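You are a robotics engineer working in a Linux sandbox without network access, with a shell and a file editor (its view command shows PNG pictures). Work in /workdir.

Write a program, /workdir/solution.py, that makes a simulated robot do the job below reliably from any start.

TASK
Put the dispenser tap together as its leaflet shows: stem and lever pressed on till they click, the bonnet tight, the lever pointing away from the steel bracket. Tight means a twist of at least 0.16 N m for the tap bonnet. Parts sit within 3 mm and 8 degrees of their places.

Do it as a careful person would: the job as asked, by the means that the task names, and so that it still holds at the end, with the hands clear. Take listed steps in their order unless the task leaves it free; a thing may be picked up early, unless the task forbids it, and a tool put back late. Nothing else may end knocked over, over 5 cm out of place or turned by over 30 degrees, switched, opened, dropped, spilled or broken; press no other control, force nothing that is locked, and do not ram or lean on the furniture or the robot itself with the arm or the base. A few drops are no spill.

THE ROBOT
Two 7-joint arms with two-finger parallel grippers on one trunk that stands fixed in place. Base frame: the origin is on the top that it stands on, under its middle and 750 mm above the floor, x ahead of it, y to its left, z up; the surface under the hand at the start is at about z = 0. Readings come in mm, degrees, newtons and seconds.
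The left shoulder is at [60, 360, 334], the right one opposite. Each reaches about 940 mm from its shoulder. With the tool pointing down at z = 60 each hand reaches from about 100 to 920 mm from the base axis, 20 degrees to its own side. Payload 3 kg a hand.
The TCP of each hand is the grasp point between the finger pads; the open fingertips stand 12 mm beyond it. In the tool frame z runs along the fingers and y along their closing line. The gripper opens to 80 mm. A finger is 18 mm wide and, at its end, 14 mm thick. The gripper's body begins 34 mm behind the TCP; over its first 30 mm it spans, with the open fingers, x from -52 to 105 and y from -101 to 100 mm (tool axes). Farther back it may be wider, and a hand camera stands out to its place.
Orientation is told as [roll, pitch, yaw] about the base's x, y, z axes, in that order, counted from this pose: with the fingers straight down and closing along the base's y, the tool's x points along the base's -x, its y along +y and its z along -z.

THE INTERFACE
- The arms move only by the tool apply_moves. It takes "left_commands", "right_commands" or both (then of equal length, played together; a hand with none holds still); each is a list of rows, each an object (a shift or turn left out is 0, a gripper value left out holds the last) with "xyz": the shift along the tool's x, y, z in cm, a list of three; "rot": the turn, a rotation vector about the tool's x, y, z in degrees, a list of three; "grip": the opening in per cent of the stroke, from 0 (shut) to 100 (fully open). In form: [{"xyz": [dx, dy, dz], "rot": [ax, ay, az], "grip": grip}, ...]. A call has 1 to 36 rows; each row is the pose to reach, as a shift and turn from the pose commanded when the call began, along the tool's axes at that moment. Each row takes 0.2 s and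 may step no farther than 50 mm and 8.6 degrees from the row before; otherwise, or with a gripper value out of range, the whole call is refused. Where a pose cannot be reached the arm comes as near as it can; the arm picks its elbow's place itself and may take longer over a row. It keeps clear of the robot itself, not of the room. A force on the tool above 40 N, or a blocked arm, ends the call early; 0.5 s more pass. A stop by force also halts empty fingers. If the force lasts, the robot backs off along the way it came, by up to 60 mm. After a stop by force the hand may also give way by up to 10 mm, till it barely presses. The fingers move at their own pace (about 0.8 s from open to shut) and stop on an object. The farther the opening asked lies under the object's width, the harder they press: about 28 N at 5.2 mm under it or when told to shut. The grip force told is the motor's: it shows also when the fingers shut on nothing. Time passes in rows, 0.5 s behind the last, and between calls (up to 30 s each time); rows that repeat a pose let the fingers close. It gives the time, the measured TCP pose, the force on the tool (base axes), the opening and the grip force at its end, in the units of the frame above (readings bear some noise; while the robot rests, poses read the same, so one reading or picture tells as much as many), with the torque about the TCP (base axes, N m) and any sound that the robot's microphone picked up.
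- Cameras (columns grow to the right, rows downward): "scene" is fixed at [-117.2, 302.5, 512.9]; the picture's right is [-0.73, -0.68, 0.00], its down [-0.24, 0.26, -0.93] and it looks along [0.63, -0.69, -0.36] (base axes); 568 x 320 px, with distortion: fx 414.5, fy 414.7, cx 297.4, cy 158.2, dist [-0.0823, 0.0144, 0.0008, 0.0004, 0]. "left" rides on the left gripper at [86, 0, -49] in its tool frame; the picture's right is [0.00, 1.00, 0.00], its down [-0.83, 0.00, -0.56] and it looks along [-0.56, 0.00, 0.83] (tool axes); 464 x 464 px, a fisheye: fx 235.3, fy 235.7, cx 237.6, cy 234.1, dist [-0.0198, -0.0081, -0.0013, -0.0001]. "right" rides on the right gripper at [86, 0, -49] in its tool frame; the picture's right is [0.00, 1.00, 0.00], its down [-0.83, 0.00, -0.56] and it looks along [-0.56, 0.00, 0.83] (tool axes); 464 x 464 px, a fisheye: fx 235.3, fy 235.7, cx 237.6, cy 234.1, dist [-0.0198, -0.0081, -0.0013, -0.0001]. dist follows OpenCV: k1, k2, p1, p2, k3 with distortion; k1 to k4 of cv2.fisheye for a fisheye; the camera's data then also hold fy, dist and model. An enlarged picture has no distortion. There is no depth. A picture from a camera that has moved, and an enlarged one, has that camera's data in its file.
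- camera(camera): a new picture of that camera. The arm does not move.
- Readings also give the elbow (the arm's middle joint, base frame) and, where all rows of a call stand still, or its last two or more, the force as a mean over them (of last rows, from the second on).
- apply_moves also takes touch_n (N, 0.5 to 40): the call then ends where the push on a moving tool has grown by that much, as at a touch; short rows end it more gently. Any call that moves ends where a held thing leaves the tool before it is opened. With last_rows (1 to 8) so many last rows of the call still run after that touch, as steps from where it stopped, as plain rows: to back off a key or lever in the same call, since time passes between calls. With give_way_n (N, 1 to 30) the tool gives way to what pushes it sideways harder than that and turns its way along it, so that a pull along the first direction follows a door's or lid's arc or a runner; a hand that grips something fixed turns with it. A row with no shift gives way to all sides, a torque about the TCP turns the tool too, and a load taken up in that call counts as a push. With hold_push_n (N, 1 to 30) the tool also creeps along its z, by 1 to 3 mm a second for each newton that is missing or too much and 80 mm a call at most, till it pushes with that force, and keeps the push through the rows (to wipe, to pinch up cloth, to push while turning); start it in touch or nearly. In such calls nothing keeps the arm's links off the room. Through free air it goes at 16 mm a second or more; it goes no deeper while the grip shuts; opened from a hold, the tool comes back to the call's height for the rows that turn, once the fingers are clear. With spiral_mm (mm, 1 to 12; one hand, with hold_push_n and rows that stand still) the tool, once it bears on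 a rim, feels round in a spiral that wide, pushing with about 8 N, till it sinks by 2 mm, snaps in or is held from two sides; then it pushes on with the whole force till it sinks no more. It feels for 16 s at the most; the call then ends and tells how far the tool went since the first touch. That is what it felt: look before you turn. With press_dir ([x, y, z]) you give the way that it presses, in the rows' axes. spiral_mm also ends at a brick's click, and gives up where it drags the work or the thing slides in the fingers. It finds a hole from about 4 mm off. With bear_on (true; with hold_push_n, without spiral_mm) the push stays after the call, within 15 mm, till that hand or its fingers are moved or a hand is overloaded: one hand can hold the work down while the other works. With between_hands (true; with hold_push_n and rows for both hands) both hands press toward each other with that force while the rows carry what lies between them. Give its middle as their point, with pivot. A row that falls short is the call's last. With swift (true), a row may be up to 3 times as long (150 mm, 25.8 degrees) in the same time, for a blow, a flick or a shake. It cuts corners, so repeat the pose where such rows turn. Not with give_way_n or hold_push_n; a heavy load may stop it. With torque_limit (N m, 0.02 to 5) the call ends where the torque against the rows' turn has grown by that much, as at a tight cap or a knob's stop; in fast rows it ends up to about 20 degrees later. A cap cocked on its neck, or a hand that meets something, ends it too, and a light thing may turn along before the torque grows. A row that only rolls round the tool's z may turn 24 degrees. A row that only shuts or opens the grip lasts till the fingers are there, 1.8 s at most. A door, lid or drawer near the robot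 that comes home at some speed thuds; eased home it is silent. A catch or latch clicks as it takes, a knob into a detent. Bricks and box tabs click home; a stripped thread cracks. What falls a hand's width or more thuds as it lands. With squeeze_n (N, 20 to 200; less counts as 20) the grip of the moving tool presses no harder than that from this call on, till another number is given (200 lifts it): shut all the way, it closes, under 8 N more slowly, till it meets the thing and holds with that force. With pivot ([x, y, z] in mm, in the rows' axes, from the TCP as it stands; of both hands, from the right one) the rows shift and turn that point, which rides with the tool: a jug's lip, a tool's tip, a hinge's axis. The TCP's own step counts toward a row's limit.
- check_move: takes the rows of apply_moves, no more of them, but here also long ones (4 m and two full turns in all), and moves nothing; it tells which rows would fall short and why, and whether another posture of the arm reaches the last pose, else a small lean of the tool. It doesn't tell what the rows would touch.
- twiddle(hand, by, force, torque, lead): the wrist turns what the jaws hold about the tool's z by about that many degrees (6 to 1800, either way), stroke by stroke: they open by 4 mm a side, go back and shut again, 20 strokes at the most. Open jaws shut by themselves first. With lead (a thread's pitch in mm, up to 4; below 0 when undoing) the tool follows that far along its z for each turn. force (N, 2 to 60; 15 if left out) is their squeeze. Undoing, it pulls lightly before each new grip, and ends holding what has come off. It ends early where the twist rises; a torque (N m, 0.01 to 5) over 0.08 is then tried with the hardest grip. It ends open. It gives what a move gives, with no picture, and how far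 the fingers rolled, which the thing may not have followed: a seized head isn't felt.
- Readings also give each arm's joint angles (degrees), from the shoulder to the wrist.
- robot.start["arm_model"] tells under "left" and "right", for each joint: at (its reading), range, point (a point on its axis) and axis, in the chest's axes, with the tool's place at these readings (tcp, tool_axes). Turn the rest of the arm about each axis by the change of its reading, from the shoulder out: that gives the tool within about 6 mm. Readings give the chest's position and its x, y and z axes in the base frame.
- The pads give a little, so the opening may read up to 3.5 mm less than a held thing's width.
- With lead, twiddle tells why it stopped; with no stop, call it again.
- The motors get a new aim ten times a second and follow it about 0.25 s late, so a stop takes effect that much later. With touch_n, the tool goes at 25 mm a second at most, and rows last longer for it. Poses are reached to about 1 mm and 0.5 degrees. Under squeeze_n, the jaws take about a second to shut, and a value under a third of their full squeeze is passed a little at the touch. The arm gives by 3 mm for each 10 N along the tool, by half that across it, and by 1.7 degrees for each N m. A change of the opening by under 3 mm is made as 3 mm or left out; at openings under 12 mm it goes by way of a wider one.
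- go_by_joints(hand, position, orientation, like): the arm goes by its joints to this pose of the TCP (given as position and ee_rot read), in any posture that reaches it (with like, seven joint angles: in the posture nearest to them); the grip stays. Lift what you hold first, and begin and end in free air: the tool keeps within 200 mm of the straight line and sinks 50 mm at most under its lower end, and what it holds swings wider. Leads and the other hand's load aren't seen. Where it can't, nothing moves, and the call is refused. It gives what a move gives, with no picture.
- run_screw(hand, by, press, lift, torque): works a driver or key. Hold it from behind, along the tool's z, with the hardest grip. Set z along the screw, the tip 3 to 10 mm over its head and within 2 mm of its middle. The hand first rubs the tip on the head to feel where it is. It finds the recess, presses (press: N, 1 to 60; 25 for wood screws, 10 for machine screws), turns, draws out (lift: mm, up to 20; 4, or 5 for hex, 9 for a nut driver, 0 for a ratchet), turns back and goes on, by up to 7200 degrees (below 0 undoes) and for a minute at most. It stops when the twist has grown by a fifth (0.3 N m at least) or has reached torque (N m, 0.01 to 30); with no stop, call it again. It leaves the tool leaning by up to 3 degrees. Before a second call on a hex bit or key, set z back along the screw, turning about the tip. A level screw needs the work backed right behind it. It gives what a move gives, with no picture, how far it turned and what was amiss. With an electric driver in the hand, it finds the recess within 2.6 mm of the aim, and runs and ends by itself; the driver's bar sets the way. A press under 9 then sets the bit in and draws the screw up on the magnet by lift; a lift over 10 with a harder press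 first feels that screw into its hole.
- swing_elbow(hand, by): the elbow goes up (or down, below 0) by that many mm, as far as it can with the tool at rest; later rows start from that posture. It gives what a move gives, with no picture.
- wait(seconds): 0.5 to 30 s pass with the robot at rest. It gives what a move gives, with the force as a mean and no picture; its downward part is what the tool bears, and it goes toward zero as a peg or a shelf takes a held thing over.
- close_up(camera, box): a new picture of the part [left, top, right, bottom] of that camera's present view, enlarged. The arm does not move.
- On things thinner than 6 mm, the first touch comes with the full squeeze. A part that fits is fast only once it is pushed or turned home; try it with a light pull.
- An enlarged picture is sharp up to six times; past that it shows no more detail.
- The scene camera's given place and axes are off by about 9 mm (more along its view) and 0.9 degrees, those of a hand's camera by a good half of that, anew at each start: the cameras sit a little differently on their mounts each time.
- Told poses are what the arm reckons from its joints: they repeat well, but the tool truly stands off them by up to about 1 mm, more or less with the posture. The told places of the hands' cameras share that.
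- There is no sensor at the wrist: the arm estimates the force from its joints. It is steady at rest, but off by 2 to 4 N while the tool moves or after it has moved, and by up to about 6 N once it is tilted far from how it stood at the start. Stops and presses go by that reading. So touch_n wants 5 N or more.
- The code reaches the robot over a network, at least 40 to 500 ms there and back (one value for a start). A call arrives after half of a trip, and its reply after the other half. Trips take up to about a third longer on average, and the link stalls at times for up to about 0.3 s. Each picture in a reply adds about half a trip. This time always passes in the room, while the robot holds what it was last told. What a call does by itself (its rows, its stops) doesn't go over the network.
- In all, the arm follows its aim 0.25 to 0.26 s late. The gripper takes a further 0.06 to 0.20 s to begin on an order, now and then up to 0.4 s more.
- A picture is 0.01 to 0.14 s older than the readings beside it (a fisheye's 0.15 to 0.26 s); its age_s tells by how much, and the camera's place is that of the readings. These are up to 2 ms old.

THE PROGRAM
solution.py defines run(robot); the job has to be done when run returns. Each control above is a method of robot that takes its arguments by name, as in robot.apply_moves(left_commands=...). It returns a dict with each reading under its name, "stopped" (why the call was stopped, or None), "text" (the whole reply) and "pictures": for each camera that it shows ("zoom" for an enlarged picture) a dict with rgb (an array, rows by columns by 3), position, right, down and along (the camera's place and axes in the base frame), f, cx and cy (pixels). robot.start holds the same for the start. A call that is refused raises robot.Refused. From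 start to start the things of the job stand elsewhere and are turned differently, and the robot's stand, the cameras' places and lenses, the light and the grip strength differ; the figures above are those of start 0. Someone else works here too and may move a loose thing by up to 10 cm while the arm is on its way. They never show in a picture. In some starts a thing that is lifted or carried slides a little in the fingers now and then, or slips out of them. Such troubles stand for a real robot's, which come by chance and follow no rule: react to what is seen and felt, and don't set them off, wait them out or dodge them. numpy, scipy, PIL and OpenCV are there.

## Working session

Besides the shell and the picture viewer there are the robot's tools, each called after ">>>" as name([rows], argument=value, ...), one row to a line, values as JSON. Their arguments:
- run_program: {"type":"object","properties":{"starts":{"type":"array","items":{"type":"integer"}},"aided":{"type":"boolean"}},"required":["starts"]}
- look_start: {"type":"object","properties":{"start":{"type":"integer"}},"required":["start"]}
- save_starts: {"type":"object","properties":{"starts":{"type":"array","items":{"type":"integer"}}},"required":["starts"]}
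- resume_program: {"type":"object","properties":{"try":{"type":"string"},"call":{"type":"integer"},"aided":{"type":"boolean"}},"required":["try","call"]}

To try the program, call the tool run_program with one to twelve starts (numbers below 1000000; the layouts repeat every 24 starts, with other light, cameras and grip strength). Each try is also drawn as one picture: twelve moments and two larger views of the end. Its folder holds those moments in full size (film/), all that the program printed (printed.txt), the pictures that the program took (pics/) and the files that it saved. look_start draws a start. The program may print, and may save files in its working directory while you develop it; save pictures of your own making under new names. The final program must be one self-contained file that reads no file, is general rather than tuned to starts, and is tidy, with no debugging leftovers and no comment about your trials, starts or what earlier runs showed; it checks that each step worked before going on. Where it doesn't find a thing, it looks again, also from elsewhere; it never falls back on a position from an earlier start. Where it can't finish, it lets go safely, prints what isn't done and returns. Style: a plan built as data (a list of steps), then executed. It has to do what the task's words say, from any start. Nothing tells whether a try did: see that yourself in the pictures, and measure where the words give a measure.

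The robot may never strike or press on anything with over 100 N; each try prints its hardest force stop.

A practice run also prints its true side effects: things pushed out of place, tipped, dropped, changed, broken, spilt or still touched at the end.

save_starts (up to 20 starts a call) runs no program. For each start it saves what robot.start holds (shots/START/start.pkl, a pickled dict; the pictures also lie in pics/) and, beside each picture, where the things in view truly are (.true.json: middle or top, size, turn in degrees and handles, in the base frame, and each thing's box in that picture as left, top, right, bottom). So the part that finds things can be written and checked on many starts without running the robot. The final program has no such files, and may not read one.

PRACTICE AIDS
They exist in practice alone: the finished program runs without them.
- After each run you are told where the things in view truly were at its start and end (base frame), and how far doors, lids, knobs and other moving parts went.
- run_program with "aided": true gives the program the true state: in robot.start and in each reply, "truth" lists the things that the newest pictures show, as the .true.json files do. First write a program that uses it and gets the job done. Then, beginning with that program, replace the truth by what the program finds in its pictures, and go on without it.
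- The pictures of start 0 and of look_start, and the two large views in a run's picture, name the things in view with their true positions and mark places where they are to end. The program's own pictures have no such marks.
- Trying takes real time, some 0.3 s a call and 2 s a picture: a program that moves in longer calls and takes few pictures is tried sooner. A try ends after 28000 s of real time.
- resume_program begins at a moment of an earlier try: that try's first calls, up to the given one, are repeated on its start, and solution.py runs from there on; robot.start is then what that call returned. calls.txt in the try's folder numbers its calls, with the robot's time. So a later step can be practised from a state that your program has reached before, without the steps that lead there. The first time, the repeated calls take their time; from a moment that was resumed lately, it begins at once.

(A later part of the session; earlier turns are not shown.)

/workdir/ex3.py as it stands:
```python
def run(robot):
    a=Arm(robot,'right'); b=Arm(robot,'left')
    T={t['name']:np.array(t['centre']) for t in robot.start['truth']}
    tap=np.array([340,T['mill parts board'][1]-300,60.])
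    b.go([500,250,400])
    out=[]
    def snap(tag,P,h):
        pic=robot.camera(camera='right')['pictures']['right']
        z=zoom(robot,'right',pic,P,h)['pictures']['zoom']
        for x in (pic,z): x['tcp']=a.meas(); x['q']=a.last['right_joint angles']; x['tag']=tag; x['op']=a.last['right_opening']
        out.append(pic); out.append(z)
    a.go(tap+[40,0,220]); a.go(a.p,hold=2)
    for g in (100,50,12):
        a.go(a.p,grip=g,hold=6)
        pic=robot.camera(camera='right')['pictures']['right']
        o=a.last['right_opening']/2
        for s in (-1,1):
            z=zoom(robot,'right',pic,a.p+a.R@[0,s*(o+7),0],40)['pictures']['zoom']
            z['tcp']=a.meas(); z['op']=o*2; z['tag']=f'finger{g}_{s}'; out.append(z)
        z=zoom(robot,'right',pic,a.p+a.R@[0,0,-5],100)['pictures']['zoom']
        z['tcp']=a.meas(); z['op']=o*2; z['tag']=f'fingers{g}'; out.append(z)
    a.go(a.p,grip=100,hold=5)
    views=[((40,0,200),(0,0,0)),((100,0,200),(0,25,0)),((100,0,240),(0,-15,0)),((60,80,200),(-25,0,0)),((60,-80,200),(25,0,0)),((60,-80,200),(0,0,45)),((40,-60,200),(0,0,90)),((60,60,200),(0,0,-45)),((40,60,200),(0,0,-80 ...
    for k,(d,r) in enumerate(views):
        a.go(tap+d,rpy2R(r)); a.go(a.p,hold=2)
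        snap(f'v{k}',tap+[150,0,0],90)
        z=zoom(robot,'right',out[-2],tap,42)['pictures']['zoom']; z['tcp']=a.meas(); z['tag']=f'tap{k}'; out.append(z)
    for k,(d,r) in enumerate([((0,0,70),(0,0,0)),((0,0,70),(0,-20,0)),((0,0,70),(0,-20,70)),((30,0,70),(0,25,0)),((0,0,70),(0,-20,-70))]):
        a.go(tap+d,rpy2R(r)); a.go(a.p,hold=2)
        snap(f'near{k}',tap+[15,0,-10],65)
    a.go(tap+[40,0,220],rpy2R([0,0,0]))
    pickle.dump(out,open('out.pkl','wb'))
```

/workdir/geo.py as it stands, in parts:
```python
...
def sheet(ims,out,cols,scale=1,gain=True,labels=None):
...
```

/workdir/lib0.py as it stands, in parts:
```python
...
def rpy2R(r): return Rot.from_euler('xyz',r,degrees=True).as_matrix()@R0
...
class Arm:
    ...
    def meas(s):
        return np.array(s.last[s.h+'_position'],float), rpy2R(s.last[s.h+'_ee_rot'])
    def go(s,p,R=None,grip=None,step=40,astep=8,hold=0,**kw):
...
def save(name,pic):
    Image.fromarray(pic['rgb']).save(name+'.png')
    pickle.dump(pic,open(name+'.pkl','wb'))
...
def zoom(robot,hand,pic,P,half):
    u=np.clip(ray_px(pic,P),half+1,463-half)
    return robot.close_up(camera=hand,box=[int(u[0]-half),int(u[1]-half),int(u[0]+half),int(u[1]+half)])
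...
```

View /workdir/v/m1.png

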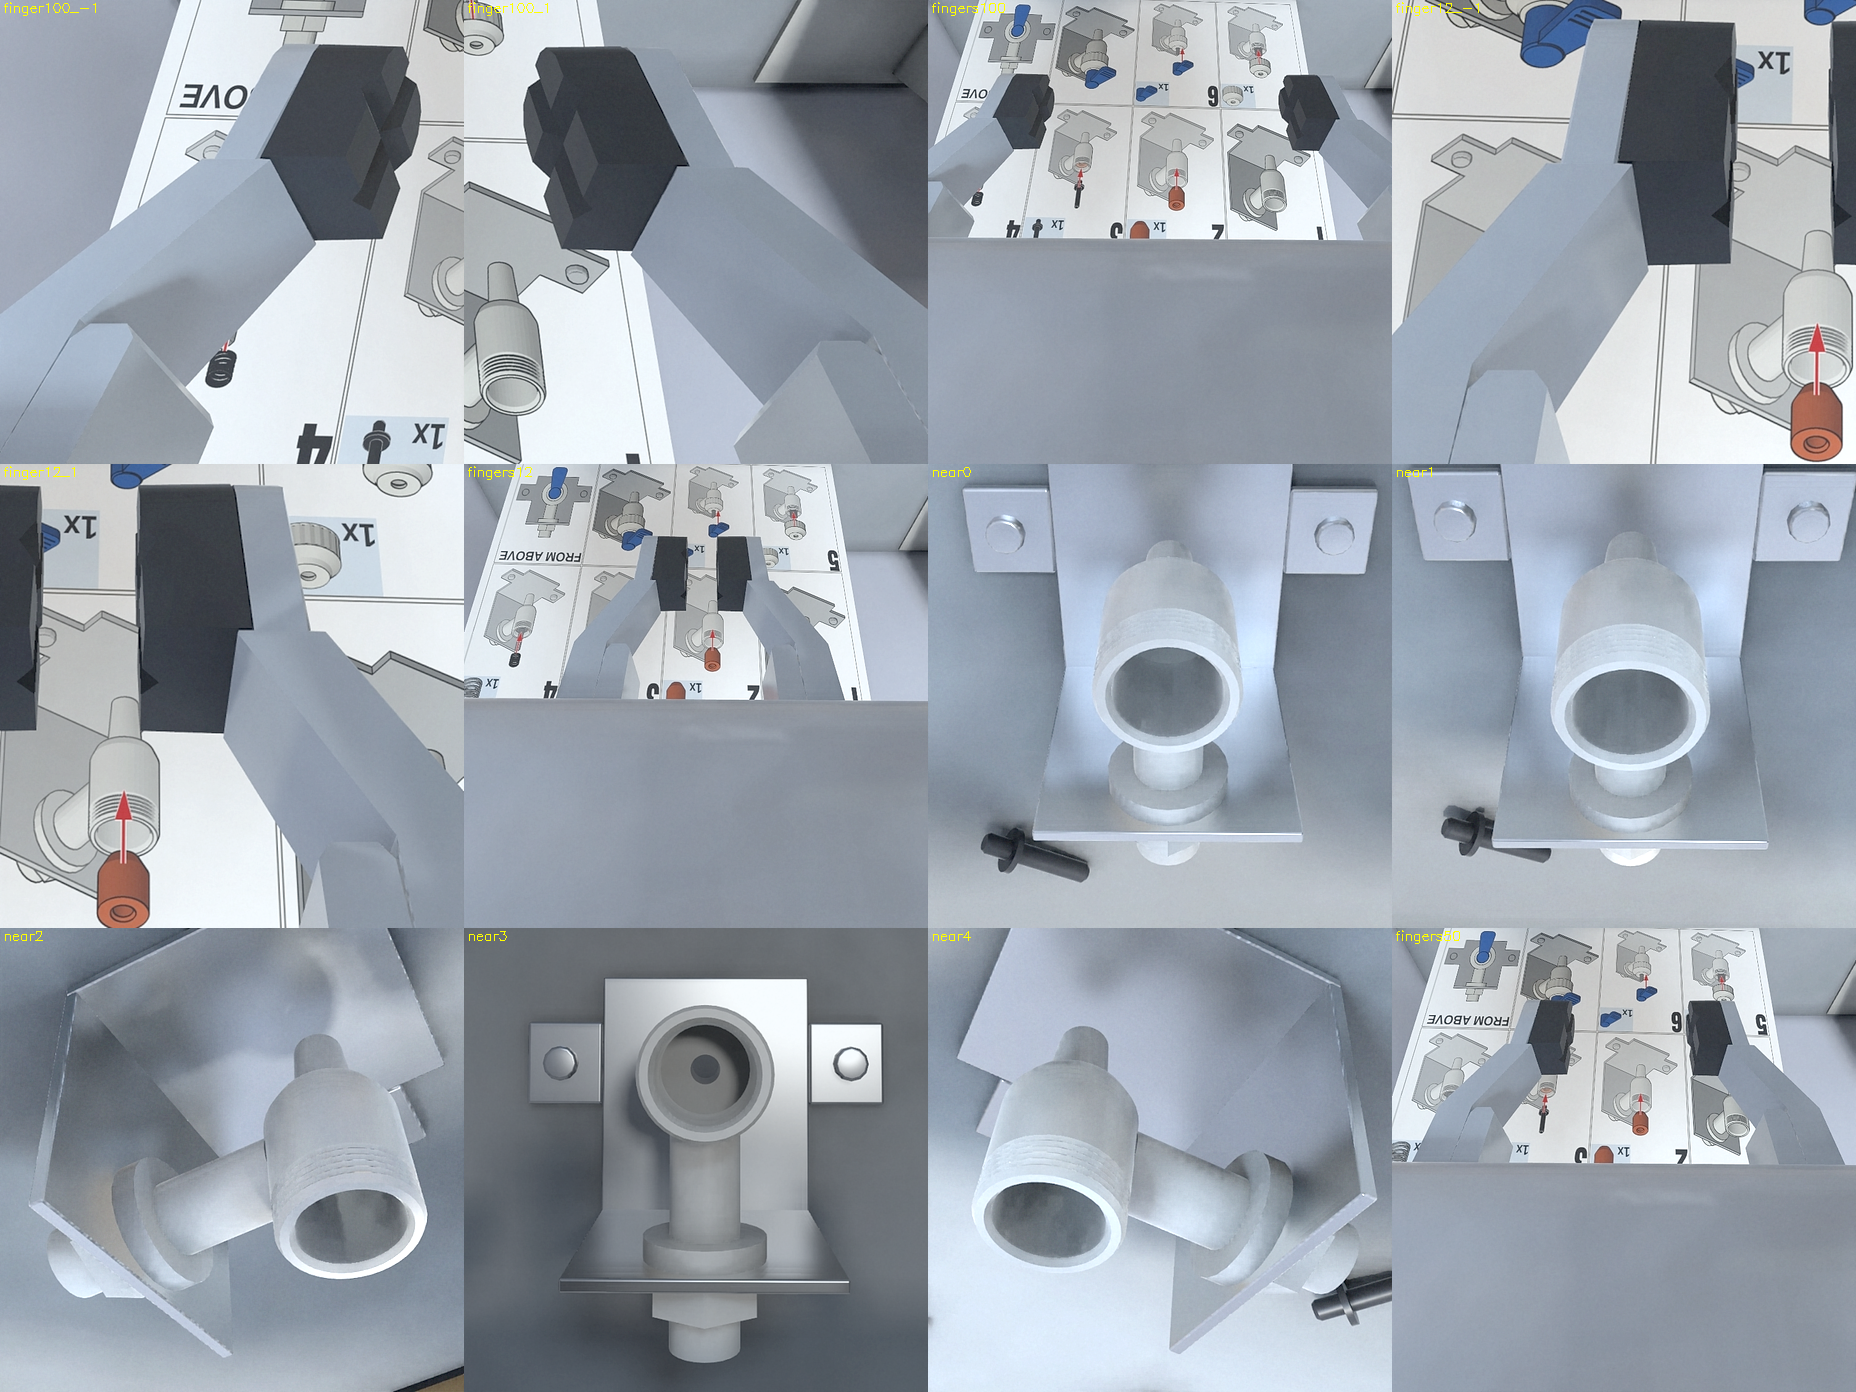

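```bash
cd /workdir; cat > ba.py <<'E'
from geo import *
from scipy.spatial.transform import Rotation as Rot
from scipy.optimize import least_squares
import sys
def camR(p): return Rot.from_matrix(np.stack([p['right'],p['down'],p['along']],1)).as_matrix()
def calib(o,verbose=True,fitf=True):
    V=[p for p in o if p['tag'][0]=='v' and 'model' not in p]
    sift=cv2.SIFT_create(1500,contrastThreshold=0.02)
    F=[]
    for p in V:
        g=cv2.cvtColor(p['rgb'],cv2.COLOR_RGB2GRAY)
        k,d=sift.detectAndCompute(g,None); uv=np.array([x.pt for x in k])-0.25
        F.append((np.c_[(uv-[p['cx'],p['cy']])/p['f'],np.ones(len(uv))],d))
    M=[]
    bf=cv2.BFMatcher()
    for i in range(len(V)):
        for j in range(i+1,len(V)):
            m=[a for a,b in bf.knnMatch(F[i][1],F[j][1],k=2) if a.distance<0.7*b.distance]
            for a in m: M.append((i,j,*F[i][0][a.queryIdx],*F[j][0][a.trainIdx]))
    M=np.array(M); I=M[:,0].astype(int);J=M[:,1].astype(int)
    Rs=np.array([camR(p) for p in V]); Ps=np.array([p['position'] for p in V]); n=len(V)
    def res(x,sel,full=False):
        dR=Rot.from_rotvec(x[:3],degrees=True).as_matrix()
        e=x[7:].reshape(n,6)
        R=Rot.from_rotvec(e[:,:3],degrees=True).as_matrix()@Rs@dR; P=Ps+Rs@x[3:6]+e[:,3:]
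        s=np.array([1+x[6]/100,1+x[6]/100,1])
        a=np.einsum('nij,nj->ni',R[I[sel]],M[sel,2:5]/s); b=np.einsum('nij,nj->ni',R[J[sel]],M[sel,5:8]/s)
        a/=np.linalg.norm(a,axis=1)[:,None]; b/=np.linalg.norm(b,axis=1)[:,None]
        t=P[J[sel]]-P[I[sel]]; na=np.cross(t,a); nb=np.cross(t,b)
        r=(na*b).sum(1)/np.sqrt((na**2).sum(1)+(nb**2).sum(1))*350
        return np.r_[r/0.4,x[6]*(0.3 if fitf else 100),x[:3]/1,x[3:6]/8,(e/[.03,.03,.03,.25,.25,.25]).ravel()] if not full else r
    x=np.zeros(7+6*n); sel=np.arange(len(M))
    for th in (8,2,1):
        sel=np.where(abs(res(x,np.arange(len(M)),True))<th)[0]
        s=least_squares(res,x,args=(sel,),loss='soft_l1',f_scale=2); x=s.x
    cov=np.linalg.inv(s.jac.T@s.jac)
    if verbose:
        print(len(M),len(sel),'rms',res(x,sel,True).std().round(3),'x',x[:7].round(3),'sd',np.sqrt(np.diag(cov))[:7].round(3))
        print('pose errs sd',x[7:].reshape(n,6).std(0).round(3))
    return x[:7]
if __name__=='__main__':
    np.set_printoptions(suppress=True,linewidth=160)
    for r in sys.argv[1:]:
        o=pickle.load(open(r+'/out.pkl','rb'))
        m=np.array([np.r_[p['tcp'][1].T@(p['position']-p['tcp'][0]),Rot.from_matrix(p['tcp'][1].T@camR(p)).as_rotvec(degrees=True)] for p in o])
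        print('mount',m.mean(0).round(3),m.std(0).round(3))
        calib(o); x=calib(o,fitf=False); np.save(r+'/calib.npy',x)
E
python3 ba.py runs/008_start9 runs/008_start8
```

```text
mount [ 85.273   0.806 -49.179 -26.86  -26.796  87.082] [0.558 0.521 0.312 0.047 0.05  0.028]
3354 2215 rms 0.239 x [ 0.066 -0.177  0.291  0.152  0.4   -7.173 -0.265] sd [0.034 0.039 0.065 0.223 0.284 0.54  0.125]
pose errs sd [0.06  0.126 0.031 0.581 0.384 0.588]
3354 2216 rms 0.239 x [ 0.043 -0.181  0.309  0.168  0.358 -7.73  -0.002] sd [0.032 0.038 0.063 0.219 0.284 0.484 0.01 ]
pose errs sd [0.066 0.125 0.033 0.568 0.387 0.608]
mount [ 85.306  -0.405 -49.119 -26.862 -26.727  87.128] [0.376 0.456 0.209 0.056 0.056 0.038]
5870 4220 rms 0.233 x [-0.161  0.91   0.694  1.272 -1.81   9.345  0.897] sd [0.032 0.034 0.041 0.193 0.267 0.503 0.112]
pose errs sd [0.069 0.183 0.05  0.64  0.447 0.484]
5870 4218 rms 0.229 x [-0.053  0.944  0.689  1.134 -1.909  9.806  0.006] sd [0.031 0.035 0.042 0.209 0.267 0.52  0.011]
pose errs sd [0.075 0.234 0.062 0.778 0.428 0.433]
```

```bash
cd /workdir; python3 - <<'E'
from ba import *
np.set_printoptions(suppress=True,linewidth=160,precision=2)
R0=np.diag([-1.,1,-1])
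for r in ['runs/008_start9','runs/008_start8']:
    o=pickle.load(open(r+'/out.pkl','rb'))
    for p in o:
        if 'model' in p: print(p['tag'],p['tcp'][0],Rot.from_matrix(p['tcp'][1]@R0).as_euler('xyz',degrees=True),p['tcp'][1].T@(p['position']-p['tcp'][0]), p['position']-p['tcp'][0]-p['tcp'][1]@[86,0,-49])
for i in range(8):
    d=pickle.load(open(f'shots/{i}/start.pkl','rb'))
    print([d['pictures'][h]['position']-d[h+'_position'] for h in ('left','right')])
E
```

```text
v0 [ 379.8 -415.4  260. ] [0. 0. 0.] [ 84.9   0.8 -49.2] [1.1 0.8 0.2]
v1 [ 439.7 -415.2  259.4] [-0.1 24.7  0. ] [ 85.19   1.11 -49.53] [0.96 1.11 0.15]
v2 [ 439.8 -415.1  300.5] [  0.  -15.1   0. ] [ 85.01   0.9  -48.83] [1.  0.9 0.1]
v3 [ 399.  -335.3  259.6] [-25.1  -0.1  -0. ] [ 84.82   0.67 -49.73] [1.18 0.91 0.38]
v4 [ 399.4 -495.6  259.9] [25.  -0.3 -0. ] [ 85.07   0.89 -48.52] [ 0.93  1.01 -0.06]
v5 [ 399.9 -494.8  259.8] [ 0.1 -0.1 45.1] [ 84.7    0.3  -49.35] [0.7  1.14 0.35]
v6 [ 379.9 -475.1  259.6] [-0.1  0.  89.9] [ 85.    -0.83 -49.1 ] [0.84 1.   0.1 ]
v7 [ 399.3 -354.9  259.8] [  0.   -0.1 -44.8] [ 86.04   1.29 -48.95] [ 0.88  0.94 -0.05]
v8 [ 380.5 -354.9  259.8] [  0.1  -0.2 -79.8] [ 86.76   0.89 -49.2 ] [0.74 0.91 0.2 ]
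v9 [ 420.1 -415.   190.5] [0.  9.8 0. ] [ 85.17   1.2  -48.92] [ 0.8   1.2  -0.22]
v10 [ 419.7 -335.   220.4] [-20.1  19.9 -29.9] [ 85.68   1.11 -49.59] [0.93 0.9  0.06]
v11 [ 419.7 -495.   219.6] [19.7 20.  29.9] [ 84.69   0.32 -49.43] [1.15 0.84 0.04]
near0 [ 340.7 -415.1  129.9] [-0.2  0.   0. ] [ 85.2    1.13 -49.3 ] [0.8  1.13 0.3 ]
near1 [ 340.2 -415.5  129.4] [-0.2 -7.9 -0. ] [ 85.36   0.93 -49.1 ] [0.62 0.93 0.19]
near2 [ 340.5 -415.2  129.7] [ 11.8 -15.7  66.1] [ 84.71  -0.16 -48.87] [0.64 1.12 0.2 ]
near3 [ 369.7 -415.6  123.2] [-0.1 37.1 -0.1] [ 85.12   1.25 -49.72] [1.13 1.25 0.04]
near4 [ 340.  -415.8  129.8] [-11.8 -15.6 -66.3] [ 86.65   0.9  -49.41] [0.6  1.02 0.03]
v0 [ 380.  -315.2  259.8] [0. 0. 0.] [ 85.2  -0.7 -49. ] [ 0.8 -0.7  0. ]
v1 [ 439.9 -315.2  260. ] [ 0.1 24.9  0.2] [ 85.    -0.22 -49.4 ] [ 1.07 -0.21 -0.05]
v2 [ 439.8 -314.7  300.5] [ -0.1 -15.    0.1] [ 85.    -0.72 -48.66] [ 1.05 -0.72 -0.07]
v3 [ 400.1 -235.3  260.4] [-24.7  -0.2  -0.1] [ 85.38  -0.29 -48.85] [ 0.62 -0.33 -0.02]
v4 [ 399.9 -395.   259.8] [25.1  0.  -0.3] [ 84.99  -0.36 -49.31] [ 1.01 -0.46  0.13]
v5 [ 399.9 -395.2  260.4] [ 0.1 -0.1 44.8] [ 85.61  -0.92 -49.05] [ 0.92 -0.38  0.05]
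v6 [ 380.7 -375.5  260.1] [-0.2  0.  89.8] [ 86.4   -0.97 -48.9 ] [ 0.97 -0.4  -0.1 ]
v7 [ 400.  -254.9  260.1] [  0.1   0.1 -45.1] [ 84.94   0.22 -48.95] [ 0.91 -0.6  -0.05]
v8 [ 380.3 -255.2  260.4] [  0.1   0.  -80.1] [ 85.35   0.77 -49.  ] [ 0.87 -0.5   0.  ]
v9 [ 420.1 -315.4  190.3] [ 0.1 10.   0. ] [ 85.25  -0.51 -49.25] [ 0.78 -0.51  0.11]
v10 [ 419.9 -235.2  220.3] [-20.1  20.  -29.9] [ 85.26  -0.26 -49.24] [ 0.62 -0.54  0.05]
v11 [ 419.9 -394.7  220. ] [19.7 19.9 30. ] [ 85.64  -0.93 -49.53] [ 0.87 -0.71  0.05]
near0 [ 340.6 -314.6  130.4] [ 0.   0.1 -0.1] [ 84.99  -0.35 -49.15] [ 1.01 -0.35  0.15]
near1 [ 340.2 -315.1  129.7] [-0.1 -7.1 -0.2] [ 84.91  -0.4  -48.87] [ 1.1  -0.4   0.01]
near2 [ 340.6 -315.2  129.8] [ 12.4 -15.1  66.2] [ 86.04  -0.89 -49.1 ] [ 0.81 -0.38 -0.1 ]
near3 [ 369.6 -315.5  123.1] [ 0.3 38.  -0. ] [ 85.41  -0.24 -49.39] [ 0.7  -0.24 -0.06]
near4 [ 341.  -315.6  129.8] [-12.4 -15.2 -66.1] [ 85.62   0.58 -49.09] [ 0.69 -0.11  0.07]
[array([-85.7,  -0.3,  49.1]), array([-87.5,   0.3,  49. ])]
[array([-86.3,   0.3,  48.6]), array([-86.5,  -1.2,  49. ])]
[array([-85.7,   0. ,  49. ]), array([-88.7,   0.1,  48.1])]
[array([-85.4,   0.3,  48.9]), array([-87.1,  -0.3,  48.6])]
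[array([-86. ,   0.3,  49.1]), array([-86.7,  -1. ,  49.2])]
[array([-86.2,  -0.1,  49. ]), array([-84.7,   0.3,  49.1])]
[array([-86.2,  -0.4,  48.9]), array([-85. ,   0.5,  48.8])]
[array([-85.8,  -0.4,  49.1]), array([-86.2,   0.9,  49.3])]
```

```bash
mkdir -p /workdir/src; cd /workdir; cat > src/a_core.py <<'E'
"""Assembles the dispenser tap: seal cup, stem, spring, bonnet, lever.

Lengths are mm, angles degrees, poses 4x4 matrices in the robot's base frame.
"""
import itertools

import cv2
import numpy as np
from scipy import ndimage
from scipy.spatial import ConvexHull
from scipy.spatial.transform import Rotation

X, Y, Z = np.eye(3)


class Failed(Exception):
    """A step did not work out."""


# ---------------------------------------------------------------- geometry

def unit(v):
    v = np.asarray(v, float)
    return v / np.maximum(np.linalg.norm(v, axis=-1, keepdims=True), 1e-12)


def turn(vector):
    return Rotation.from_rotvec(np.asarray(vector, float), degrees=True).as_matrix()


def turn_of(matrix):
    return Rotation.from_matrix(matrix).as_rotvec(degrees=True)


def pose(place=(0, 0, 0), axes=np.eye(3)):
    out = np.eye(4)
    out[:3, :3], out[:3, 3] = axes, place
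    return out


def inverse(frame):
    return pose(-frame[:3, :3].T @ frame[:3, 3], frame[:3, :3].T)


def carry(frame, points):
    return np.asarray(points, float) @ frame[:3, :3].T + frame[:3, 3]


def shifted(frame, by):
    return pose(frame[:3, 3] + by, frame[:3, :3])


def nudged(frame, step):
    """The pose shifted by step[:3] and turned by step[3:] about its own origin (outer axes)."""
    return pose(frame[:3, 3] + step[:3], turn(step[3:]) @ frame[:3, :3])


def angle(a, b):
    return float(np.degrees(np.arccos(np.clip(unit(a) @ unit(b), -1, 1))))


def swing(a, b):
    """The smallest turn that takes direction a to direction b."""
    axis = np.cross(a, b)
    if np.linalg.norm(axis) < 1e-9:
        axis = np.cross(a, X if abs(unit(a)[0]) < 0.9 else Y)
    return turn(unit(axis) * angle(a, b))


def heading(yaw):
    return np.array([np.cos(np.radians(yaw)), np.sin(np.radians(yaw)), 0.0])


def yaw_of(v):
    return float(np.degrees(np.arctan2(v[1], v[0])))


def wrap(degrees):
    return (degrees + 180) % 360 - 180


def box(xs, ys, zs):
    return np.array(list(itertools.product(xs, ys, zs)), float)


def lathe(*profile, sides=40):
    """Points of a round body about z, from (radius, height) pairs."""
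    a = np.arange(sides) * 2 * np.pi / sides
    return np.vstack([np.c_[r * np.cos(a), r * np.sin(a), np.full(sides, z)] for r, z in profile])


class Shape:
    """A union of convex solids, each given by points, with samples along its edges."""

    def __init__(self, *clouds, spacing=None):
        self.clouds = [np.asarray(c, float) for c in clouds]
        self.points = np.vstack(self.clouds)
        hulls = [ConvexHull(c) for c in self.clouds]
        self.planes = [np.unique(h.equations.round(4) + 0.0, axis=0) for h in hulls]
        if spacing:
            self._sample_edges(hulls, spacing)

    def _sample_edges(self, hulls, spacing):
        rows = []
        for index, hull in enumerate(hulls):
            for face, neighbours in enumerate(hull.neighbors):
                for k, other in enumerate(neighbours):
                    n1, n2 = hull.equations[face, :3], hull.equations[other, :3]
                    if other < face or n1 @ n2 > 0.99999:
                        continue
                    a, b = hull.points[np.delete(hull.simplices[face], k)]
                    length = np.linalg.norm(b - a)
                    count = int(np.ceil(length / spacing))
                    rows += [[*(a + (b - a) * (i + 0.5) / count), *((b - a) / length), *n1, *n2,
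                              length / count, index] for i in range(count)]
        rows = np.array(rows)
        self.at, self.along, self.n1, self.n2 = (rows[:, i:i + 3] for i in (0, 3, 6, 9))
        self.length, self.owner = rows[:, 12], rows[:, 13]
        self.sharp = (self.n1 * self.n2).sum(1) < 0.88

    def distance(self, points):
        """A lower bound on each point's distance from the shape; below zero inside."""
        return np.min([(points @ p[:, :3].T + p[:, 3]).max(-1) for p in self.planes], axis=0)

    def hides(self, eye, points, owner=None):
        """Which of the points cannot be seen from the eye."""
        hidden = np.zeros(len(points), bool)
        for index, p in enumerate(self.planes):
            start = p[:, :3] @ eye + p[:, 3] + 0.02
            slope = (points - eye) @ p[:, :3].T
            t = -start / np.where(abs(slope) < 1e-9, 1e-9, slope)
            enter = np.where(slope < 0, t, 0).max(1)
            leave = np.where(slope >= 0, t, 1).min(1)
            cut = enter < np.minimum(leave, 1)
            hidden |= cut if owner is None else cut & (owner != index)
        return hidden

    def edges_from(self, eye):
        """Indices of the edge samples that show from the eye."""
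        sight = eye - self.at
        front1, front2 = (self.n1 * sight).sum(1) > 0, (self.n2 * sight).sum(1) > 0
        shown = np.flatnonzero((front1 != front2) | (self.sharp & front1))
        return shown[~self.hides(eye, self.at[shown], self.owner[shown])]
E
cat > dev.py <<'E'
import sys,glob,pickle,json
for _f in sorted(glob.glob('/workdir/src/[a-z]_*.py')): exec(compile(open(_f).read(),_f,'exec'))
from PIL import Image
from geo import sheet, truth
np.set_printoptions(suppress=True,linewidth=170,precision=2)
E
python3 - <<'E'
from geo import *
from ba import camR,Rot
o=pickle.load(open('runs/008_start9/out.pkl','rb')); x=np.load('runs/008_start9/calib.npy')
def fix(p):
    p=dict(p); R=camR(p); p['position']=p['position']+R@x[3:6]-[.9,1,.15]; R=R@Rot.from_rotvec(x[:3],degrees=True).as_matrix()
    p['right'],p['down'],p['along']=R.T; return p
V={p['tag']:fix(p) for p in o if 'model' not in p}
def tri(obs):
    A=np.zeros((3,3));b=np.zeros(3);L=[]
    for t,(u,v) in obs.items():
        p=V[t]; d=p['right']*(u-p['cx'])/p['f']+p['down']*(v-p['cy'])/p['f']+p['along']; d/=np.linalg.norm(d)
        M=np.eye(3)-np.outer(d,d); A+=M;b+=M@p['position'];L.append((M,p['position']))
    P=np.linalg.solve(A,b); return P.round(1),[round(float(np.linalg.norm(M@(P-c))),2) for M,c in L]
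g=lambda k,u,v:(u-464*(k%4),v-464*(k//4))
print('rim',tri({'near0':g(6,1168,691),'near1':g(7,1630,709),'near2':g(8,351,1225),'near3':g(9,705,1073),'near4':g(10,1049,1221)}))
print('plate -y',tri({'near0':g(6,1034,832),'near1':g(7,1493,841),'near2':g(8,39,1202),'near3':g(9,560,1281)}))
print('plate +y',tri({'near0':g(6,1302,834),'near1':g(7,1767,843),'near4':g(10,1366,1196),'near3':g(9,849,1281)}))
print('tab',tri({'near0':g(6,963,487),'near3':g(9,530,1024)}),tri({'near0':g(6,1377,489),'near3':g(9,881,1024)}),tri({'near0':g(6,1366,574),'near3':g(9,881,1103)}))
print('base',tri({'near2':g(8,444,1062),'near3':g(9,807,979)}),tri({'near4':g(10,958,1058),'near3':g(9,605,979)}))
print('corner',tri({'near0':g(6,1274,668),'near3':g(9,807,1212)}))
E
```

```text
rim (array([ 338.5, -415.2,   70.5]), [0.15, 0.34, 0.29, 0.29, 0.35])
plate -y (array([ 380.9, -444.8,   66.2]), [0.27, 0.14, 0.23, 0.17])
plate +y (array([ 381.1, -386. ,   66.6]), [0.17, 0.15, 0.08, 0.14])
tab (array([ 3.274e+02, -4.666e+02,  4.000e-01]), [0.1, 0.1]) (array([ 328. , -363.3,    1.7]), [0.33, 0.33]) (array([ 350.7, -363.8,    4.1]), [0.73, 0.73])
base (array([ 314.3, -385.2,    2.8]), [0.49, 0.49]) (array([ 314.2, -444.2,    3.3]), [0.24, 0.24])
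corner (array([ 381.9, -385.5,    2.9]), [0.59, 0.59])
```

```bash
cd /workdir; cat > src/c_vision.py <<'E'


# ---------------------------------------------------------------- fitting shapes to pictures

class View:
    """A picture with the pose of its camera and the shapes known to stand in the way."""

    def __init__(self, picture, camera, blockers=()):
        self.rgb, self.camera, self.blockers = picture["rgb"], camera, list(blockers)
        self.eye = camera[:3, 3]
        self.f, self.centre = picture["f"], np.array([picture["cx"], picture["cy"]])
        self.fisheye = picture["dist"] if picture.get("model") == "fisheye" else None
        self.smooth = cv2.GaussianBlur(self.rgb.astype(np.float32), (0, 0), 1.2)
        self.slopes = [cv2.Sobel(self.smooth, cv2.CV_32F, *d) / 8 for d in ((1, 0), (0, 1))]
        self.grain = max(float(np.percentile(np.linalg.norm(self.slopes[0], axis=2), 40)), 0.15)

    def project(self, points):
        v = (np.asarray(points, float) - self.eye) @ self.camera[:3, :3]
        if self.fisheye is None:
            return self.centre + self.f * v[..., :2] / np.maximum(v[..., 2:], 1e-3)
        t = np.arctan2(np.linalg.norm(v[..., :2], axis=-1, keepdims=True), v[..., 2:])
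        t = t * (1 + sum(k * t ** (2 * i + 2) for i, k in enumerate(self.fisheye)))
        return self.centre + self.f * t * unit(v[..., :2])

    def shows(self, points, border=4):
        pixels = self.project(points)
        shown = ((pixels > border) & (pixels < np.array(self.rgb.shape[1::-1]) - 1 - border)).all(-1)
        for shape, frame in self.blockers:
            back = inverse(frame)
            shown[shown] = ~shape.hides(carry(back, self.eye), carry(back, points[shown]))
        return shown

    def scale(self, point):
        """Pixels to the millimetre at that point."""
        return self.f / np.linalg.norm(point - self.eye)

    def trace(self, points, along):
        """Pixels and unit normals of edges that pass through the points."""
        pixels = self.project(points)
        step = (self.project(points + 0.1 * along) - pixels) * 10
        return pixels, unit(step) @ np.array([[0.0, 1], [-1, 0]]), np.linalg.norm(step, axis=-1)

    def edge_strength(self, pixels, normals, offsets):
        """How strongly an edge shows across each normal at each offset, in units of the grain."""
        tangents = normals @ np.array([[0.0, 1], [-1, 0]])
        line = pixels[:, None] + offsets[:, None] * normals[:, None]
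        gx, gy = (sum(sample(slope, line + k * tangents[:, None]) for k in (-2.5, 0, 2.5)) / 3
                  for slope in self.slopes)
        across, lengthwise = (np.linalg.norm(gx * d[:, :1, None] + gy * d[:, 1:, None], axis=-1)
                              for d in (normals, tangents))
        return np.maximum(across - lengthwise, 0) / self.grain

    def nearest_edges(self, pixels, normals, reach):
        """The offset of the likeliest edge along each normal, and how clear it is (0 to 1)."""
        offsets = np.arange(-np.ceil(reach) - 1, np.ceil(reach) + 1.5)
        strength = self.edge_strength(pixels, normals, offsets)
        before, here, after = strength[:, :-2], strength[:, 1:-1], strength[:, 2:]
        clear = clearness(here) * (here >= np.maximum(before, after))
        rank = clear * here ** 0.25 * np.exp(-0.5 * (offsets[1:-1] / reach) ** 2)
        best = np.arange(len(pixels)), rank.argmax(1)
        bend = np.maximum(2 * here[best] - before[best] - after[best], 1e-6)
        between = np.clip((after[best] - before[best]) / (2 * bend), -0.5, 0.5)
        return offsets[1:-1][best[1]] + between, clear[best]


def sample(image, pixels):
    pixels = np.ascontiguousarray(pixels, np.float32)
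    return cv2.remap(image, pixels, None, cv2.INTER_LINEAR, borderMode=cv2.BORDER_REPLICATE)


def clearness(strength):
    return np.clip((strength - 0.8) / 2.2, 0, 1)


def visible_edges(shape, view, frame):
    """Points, directions and lengths (shape's frame) of the edges that the view should show."""
    shown = shape.edges_from(carry(inverse(frame), view.eye))
    shown = shown[view.shows(carry(frame, shape.at[shown]))]
    return shape.at[shown], shape.along[shown], shape.length[shown]


def fit(edges, views, frame, stiffness, reaches, anchor=None):
    """Moves a model till its edges lie on those in the views; gives the pose and the share that fits.

    edges(view, frame) lists the model's edges. stiffness (6x6) holds the pose to the anchor.
    reaches are the distances searched in turn.
    """
    anchor = frame if anchor is None else anchor
    support = 0.0
    for reach in reaches:
        slopes, gaps, weights, widths, total, fitting = [], [], [], [], 1e-9, 0.0
        for view in views:
            points, along, length = edges(view, frame)
            if len(points) < 4:
                continue
            points = carry(frame, points)
            scale = view.scale(frame[:3, 3])
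            pixels, normals, stretch = view.trace(points, along @ frame[:3, :3].T)
            offset, clear = view.nearest_edges(pixels, normals, max(reach * scale, 2))
            pull = np.stack([((view.project(points + 0.1 * e) - pixels) * normals).sum(1) * 10 / scale
                             for e in np.eye(3)], 1)
            length = length * stretch / scale
            slopes.append(np.c_[pull, np.radians(np.cross(points - frame[:3, 3], pull))])
            gaps.append(offset / scale)
            weights.append(length * clear * min(scale, 8) ** 2 / 25)
            widths.append(np.full(len(points), max(0.4 * reach, 0.8 / scale)))
            total += length.sum()
            fitting += (length * clear * (abs(offset) < max(1.5, 0.3 * scale))).sum()
        support = fitting / total
        if not slopes:
            break
        slopes, gaps, weights, widths = map(np.concatenate, (slopes, gaps, weights, widths))
        drift = np.r_[frame[:3, 3] - anchor[:3, 3], turn_of(frame[:3, :3] @ anchor[:3, :3].T)]
        step = np.zeros(6)
        for _ in range(4):
            trust = 4 * weights / (1 + ((gaps - slopes @ step) / widths) ** 2)
            normal = (slopes.T * trust) @ slopes + stiffness + np.diag([0.3] * 3 + [0.01] * 3)
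            step = np.linalg.solve(normal, slopes.T @ (trust * gaps) - stiffness @ drift)
        frame = nudged(frame, step)
    return frame, support


def springs(*spreads):
    """Stiffness that lets a pose stray by about so many mm (three) and degrees (three)."""
    return np.diag(1 / np.square(spreads))
E
cat >> dev.py <<'E'
def camT(p): return pose(p['position'],Rotation.from_matrix(np.stack([p['right'],p['down'],p['along']],1)).as_matrix())
def draw(view,edges,frame,col=(0,255,0),im=None,s=1):
    if im is None:
        im=view.rgb.astype(np.float32); im=(255*np.clip(im/np.percentile(im,99.5),0,1)**0.7).astype(np.uint8)
        im=cv2.resize(im,None,fx=s,fy=s,interpolation=cv2.INTER_CUBIC)
    P=edges(view,frame)[0]
    for u in view.project(carry(frame,P)):
        u=(u+0.5)*s-0.5
        cv2.circle(im,(int(round(u[0]*16)),int(round(u[1]*16))),10,col,-1,cv2.LINE_AA,4)
    return im
E
cat > padfit.py <<'E'
from dev import *
from scipy.optimize import least_squares
NOM=pose([86,0,-49],Rotation.from_rotvec([-26.86,-26.76,87.1],degrees=True).as_matrix())
print(NOM)
L0=np.array([[8.8,2,9.3, 8.8,8.5,9.3],[-8.8,1,-6,-8.8,7,-6],[8.8,9.6,-5,8.8,9.6,8],[7.5,8.2,-6,-7.5,8.2,-6],[-8.8,0,-5.5,-8.8,0,-1]],float)
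B0=np.array([18.,-35])
def lines(L,B,op):
    P=[];D=[]
    for s in (-1,1):
        for l in L:
            t=np.linspace(0,1,10)[:,None]; p=l[:3]+(l[3:]-l[:3])*t; d=unit(l[3:]-l[:3])
            p=(p+[0,op/2,0])*[1,s,1]; P.append(p); D.append(np.tile(d*[1,s,1],(10,1)))
    y=np.linspace(-30,30,30); P.append(np.c_[y*0+B[0],y,y*0+B[1]]); D.append(np.tile(Y,(30,1)))
    return np.vstack(P),np.vstack(D)
if __name__=='__main__':
  ims=[]
  for r in ['runs/008_start9','runs/008_start8']:
    o=pickle.load(open(r+'/out.pkl','rb')); x=np.load(r+'/calib.npy')
    M=NOM@pose(x[3:6],turn(x[:3]))
    for p in o:
        if p['tag'] in('finger100_1','finger50_-1','fingers100'):
            v=View(p,M); ims.append(draw(v,lambda v,f:lines(L0,B0,p['op']),np.eye(4)))
  sheet(ims,'v/m1.png',3,gain=False)
E
python3 padfit.py
```

```text
[[ -0.    -0.83  -0.56  86.  ]
 [  1.    -0.     0.     0.  ]
 [ -0.    -0.56   0.83 -49.  ]
 [  0.     0.     0.     1.  ]]
```

View /workdir/v/m1.png

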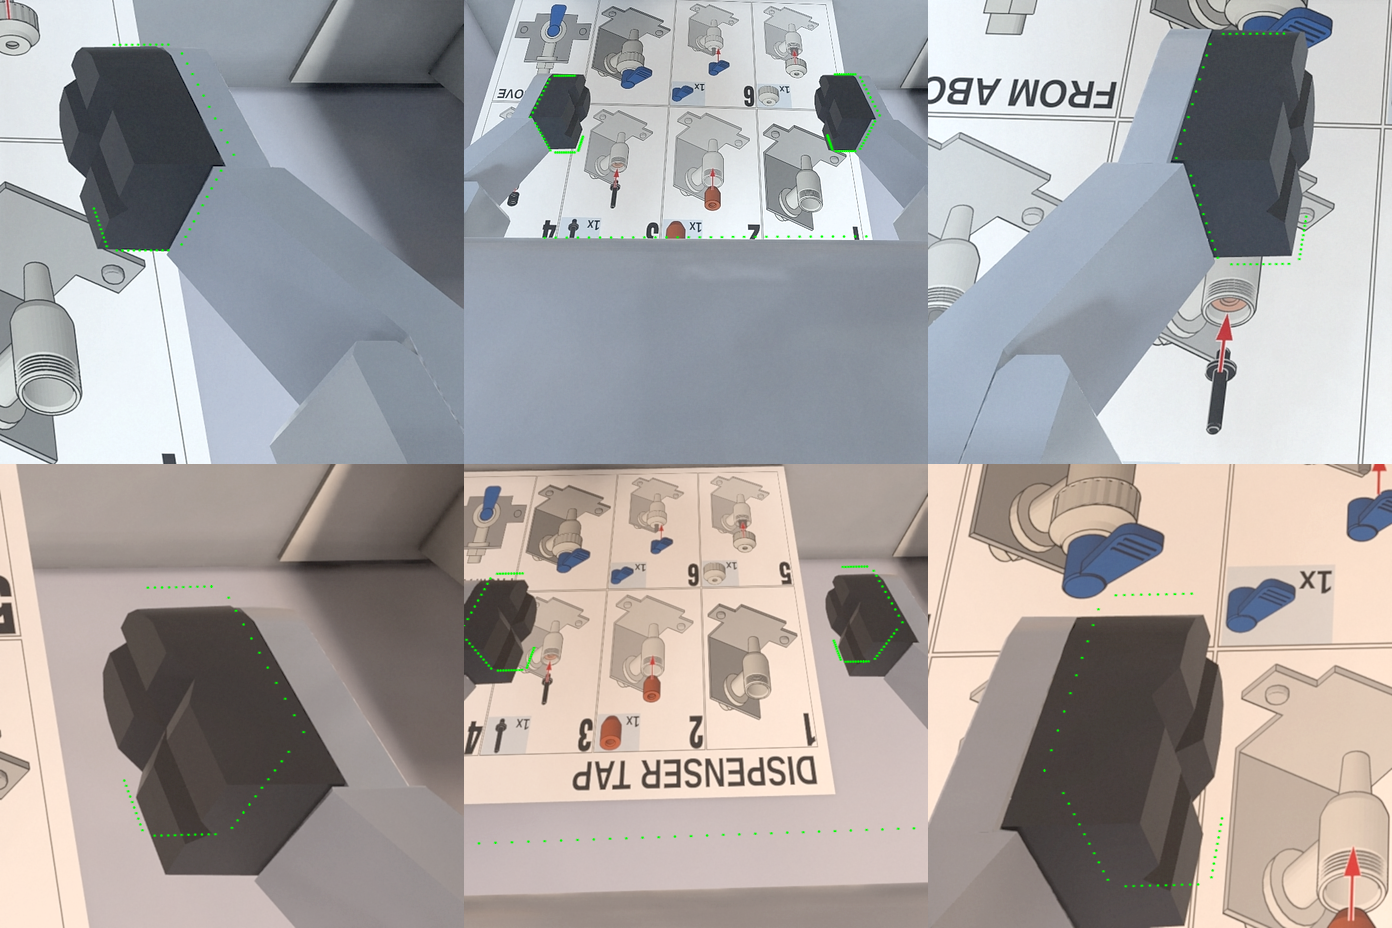

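```bash
cd /workdir; cat > ba2.py <<'E'
from padfit import *
from scipy.sparse import lil_matrix
def tracks(o):
    V=[p for p in o if p['tag'][0]=='v' and 'model' not in p]
    sift=cv2.SIFT_create(2000,contrastThreshold=0.02,enable_precise_upscale=True); F=[]
    for p in V:
        k,d=sift.detectAndCompute(cv2.cvtColor(p['rgb'],cv2.COLOR_RGB2GRAY),None)
        F.append((np.array([x.pt for x in k]),d,np.array([x.size for x in k])))
    par={}
    def find(a):
        while par.setdefault(a,a)!=a: a=par[a]
        return a
    bf=cv2.BFMatcher()
    for i in range(len(V)):
        for j in range(i+1,len(V)):
            m=[a for a,b in bf.knnMatch(F[i][1],F[j][1],k=2) if a.distance<0.7*b.distance and F[i][2][a.queryIdx]<8]
            if len(m)<5: continue
            A=F[i][0][[a.queryIdx for a in m]];B=F[j][0][[a.trainIdx for a in m]]
            ray=lambda p,u: unit(np.c_[(u-[p['cx'],p['cy']])/p['f'],np.ones(len(u))]@camT(p)[:3,:3].T)
            a,b=ray(V[i],A),ray(V[j],B); n=np.cross(a,b); d=abs(unit(n)@(V[j]['position']-V[i]['position']))
            for mm,dd in zip(m,d):
                if dd<12: par[find((i,mm.queryIdx))]=find((j,mm.trainIdx))
    G={}
    for a in list(par): G.setdefault(find(a),[]).append(a)
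    T=[g for g in G.values() if len(g)>=3 and len({i for i,_ in g})==len(g)]
    return V,np.array([(t,i,*F[i][0][k]) for t,g in enumerate(T) for i,k in g])
def ba(V,O,x0=None,free=(1,1,1,8,8,8,.01,.01,.01),pe=(.05,.3)):
    n=len(V); Ts=np.array([camT(p) for p in V]); I=O[:,1].astype(int); K=O[:,0].astype(int)
    c=np.array([[p['cx'],p['cy']] for p in V]); f=np.array([p['f'] for p in V])
    x0=np.zeros(9) if x0 is None else np.r_[x0,0,0,0]
    def res(x,w):
        e=x[9:].reshape(n,6)
        R=turn(e[:,:3])@Ts[:,:3,:3]@turn(x[:3]); P=Ts[:,:3,3]+Ts[:,:3,:3]@x[3:6]+e[:,3:]
        d=np.c_[((O[:,2:]-c[I])/f[I,None]-x[7:9]/235)/(1+x[6]/100),np.ones(len(O))]
        d=unit(np.einsum('nij,nj->ni',R[I],d)); M=(np.eye(3)-d[:,:,None]*d[:,None,:])
        A=np.zeros((K.max()+1,3,3));b=np.zeros((K.max()+1,3))
        np.add.at(A,K,M*w[:,None,None]); np.add.at(b,K,np.einsum('nij,nj->ni',M,P[I])*w[:,None])
        Q=np.linalg.solve(A+1e-9*np.eye(3),b[...,None])[...,0]
        v=Q[K]-P[I]; r=np.einsum('nij,nj->ni',M,v)/np.linalg.norm(v,axis=1)[:,None]*f[I,None]
        return r,np.r_[(r*np.sqrt(w)[:,None]).ravel()/0.4,(x[:9]-x0)/free,(e/np.repeat(pe,3)).ravel()]
    x=np.r_[x0,np.zeros(6*n)]; w=np.ones(len(O))
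    for th in (10,5,3,2,1,.7,.7):
        for _ in range(3): r=np.linalg.norm(res(x,w)[0],axis=1); w=1/(1+(r/th)**2)**2+1e-6
        s=least_squares(lambda x:res(x,w)[1],x,max_nfev=4); x=s.x
    print(' obs',len(O),'inl',(r<1).sum(),'med',np.median(r).round(2),'x',x[:9],'pose sd',x[9:].reshape(n,6).std(0),'prior cost',(s.fun[-6*n:]**2).sum().round())
    return x
if __name__=='__main__':
  for r in sys.argv[1:]:
    o=pickle.load(open(r+'/out.pkl','rb'))
    V,O=tracks(o); print(r)
    x=ba(V,O); ba(V,O,free=(1,1,1,8,8,8,2,.01,.01)); ba(V,O,free=(1,1,1,8,8,8,2,5,5))
    print(x[9:].reshape(-1,6)); np.save(r+'/calib.npy',x[:6])
E
python3 ba2.py runs/008_start9 runs/008_start8
```

```text
[[ -0.    -0.83  -0.56  86.  ]
 [  1.    -0.     0.     0.  ]
 [ -0.    -0.56   0.83 -49.  ]
 [  0.     0.     0.     1.  ]]
runs/008_start9
 obs 419 inl 378 med 0.18 x [-0.01 -0.25 -0.2   1.02 -0.12 -8.47 -0.    0.   -0.  ] pose sd [0.01 0.01 0.01 0.06 0.05 0.08] prior cost 3.0
 obs 419 inl 378 med 0.18 x [-0.01 -0.25 -0.2   1.02 -0.11 -8.39 -0.03  0.   -0.  ] pose sd [0.01 0.01 0.01 0.06 0.05 0.08] prior cost 3.0
 obs 419 inl 379 med 0.18 x [ 0.01 -0.25 -0.21  1.02 -0.23 -8.46 -0.03  0.02 -0.17] pose sd [0.01 0.01 0.01 0.06 0.06 0.09] prior cost 3.0
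[[ 0.    0.02  0.02 -0.01  0.05 -0.13]
 [-0.01 -0.   -0.02 -0.02 -0.12  0.14]
 [ 0.01 -0.01 -0.02 -0.05 -0.02  0.1 ]
 [-0.02 -0.01  0.01  0.03 -0.05  0.01]
 [ 0.01  0.01  0.01 -0.12  0.03  0.04]
 [-0.    0.   -0.01  0.03  0.01 -0.13]
 [ 0.01 -0.   -0.   -0.    0.03  0.07]
 [ 0.01 -0.01 -0.   -0.03  0.07  0.07]
 [-0.01  0.01  0.02  0.02 -0.02 -0.07]
 [-0.   -0.   -0.01  0.04 -0.06  0.  ]
 [ 0.   -0.01  0.01  0.13  0.03 -0.05]
 [-0.    0.    0.01 -0.03  0.06 -0.05]]
runs/008_start8
 obs 733 inl 629 med 0.15 x [-0.02  0.88  0.6   1.71 -1.74 15.19 -0.    0.   -0.  ] pose sd [0.02 0.02 0.01 0.1  0.11 0.12] prior cost 9.0
 obs 733 inl 630 med 0.16 x [-0.01  0.88  0.61  1.7  -1.71 15.46 -0.1  -0.   -0.  ] pose sd [0.02 0.02 0.01 0.09 0.11 0.12] prior cost 9.0
 obs 733 inl 629 med 0.16 x [ 0.01  0.89  0.61  1.75 -1.83 15.51 -0.12  0.04 -0.15] pose sd [0.02 0.02 0.01 0.09 0.11 0.11] prior cost 9.0
[[-0.02 -0.02  0.01  0.06  0.02  0.15]
 [-0.01  0.02  0.02 -0.08 -0.01 -0.15]
 [-0.03  0.01 -0.    0.03 -0.13  0.08]
 [-0.01 -0.02 -0.01  0.08 -0.17  0.11]
 [ 0.01  0.04 -0.   -0.27 -0.05 -0.15]
 [-0.02  0.01 -0.01  0.03 -0.04 -0.12]
 [ 0.02 -0.01 -0.02 -0.03 -0.1   0.16]
 [-0.01 -0.01  0.   -0.08  0.08  0.12]
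 [ 0.01 -0.01  0.    0.05 -0.04 -0.12]
 [ 0.01  0.    0.01  0.1   0.17 -0.06]
 [ 0.01 -0.05  0.    0.08  0.07 -0.01]
 [ 0.03  0.03  0.    0.04  0.2  -0.01]]
```

```bash
cd /workdir; python3 - <<'E'
s=open('ex3.py').read()
s=s.replace("for k,(d,r) in enumerate([((0,0,70),(0,0,0)),((0,0,70),(0,-20,0)),((0,0,70),(0,-20,70)),((30,0,70),(0,25,0)),((0,0,70),(0,-20,-70))]):","for k,(d,r) in enumerate([((20,0,70),(0,0,0)),((0,0,70),(0,0,70)),((30,0,70),(0,25,0)),((0,0,70),(0,0,-70))]):")
s=s.replace("""    pickle.dump(out""","""    for k,(d,r) in enumerate([((80,-60,240),(0,20,0)),((90,60,200),(10,10,-20)),((60,-130,170),(0,10,-30)),((100,-130,150),(-10,25,-60))]):
        a.go(tap+d,rpy2R(r)); a.go(a.p,hold=2)
        pic=robot.camera(camera='right')['pictures']['right']
        for n in ['seal cup','tap spring','valve stem','tap bonnet','blue tap lever','tap parts board']:
            if n not in T: continue
            z=zoom(robot,'right',pic,T[n],36 if 'board' not in n else 95)['pictures']['zoom']; z['tcp']=a.meas(); z['tag']=f'p{k} {n}'; z['op']=80; out.append(z)
    pickle.dump(out""")
s=s.replace("z=zoom(robot,'right',pic,a.p+a.R@[0,0,-5],100)","z=zoom(robot,'right',pic,a.p+a.R@[0,0,15],125)")
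s=s.replace("    tap=np.array([340,T['mill parts board'][1]-300,60.])","    tap=np.array([340,T['mill parts board'][1]-300,60.])\n    a.go([a.p[0],a.p[1],350])")
open('ex3.py','w').write(s)
E
cat lib0.py ex3.py > solution.py
```

```text
(no output)
```

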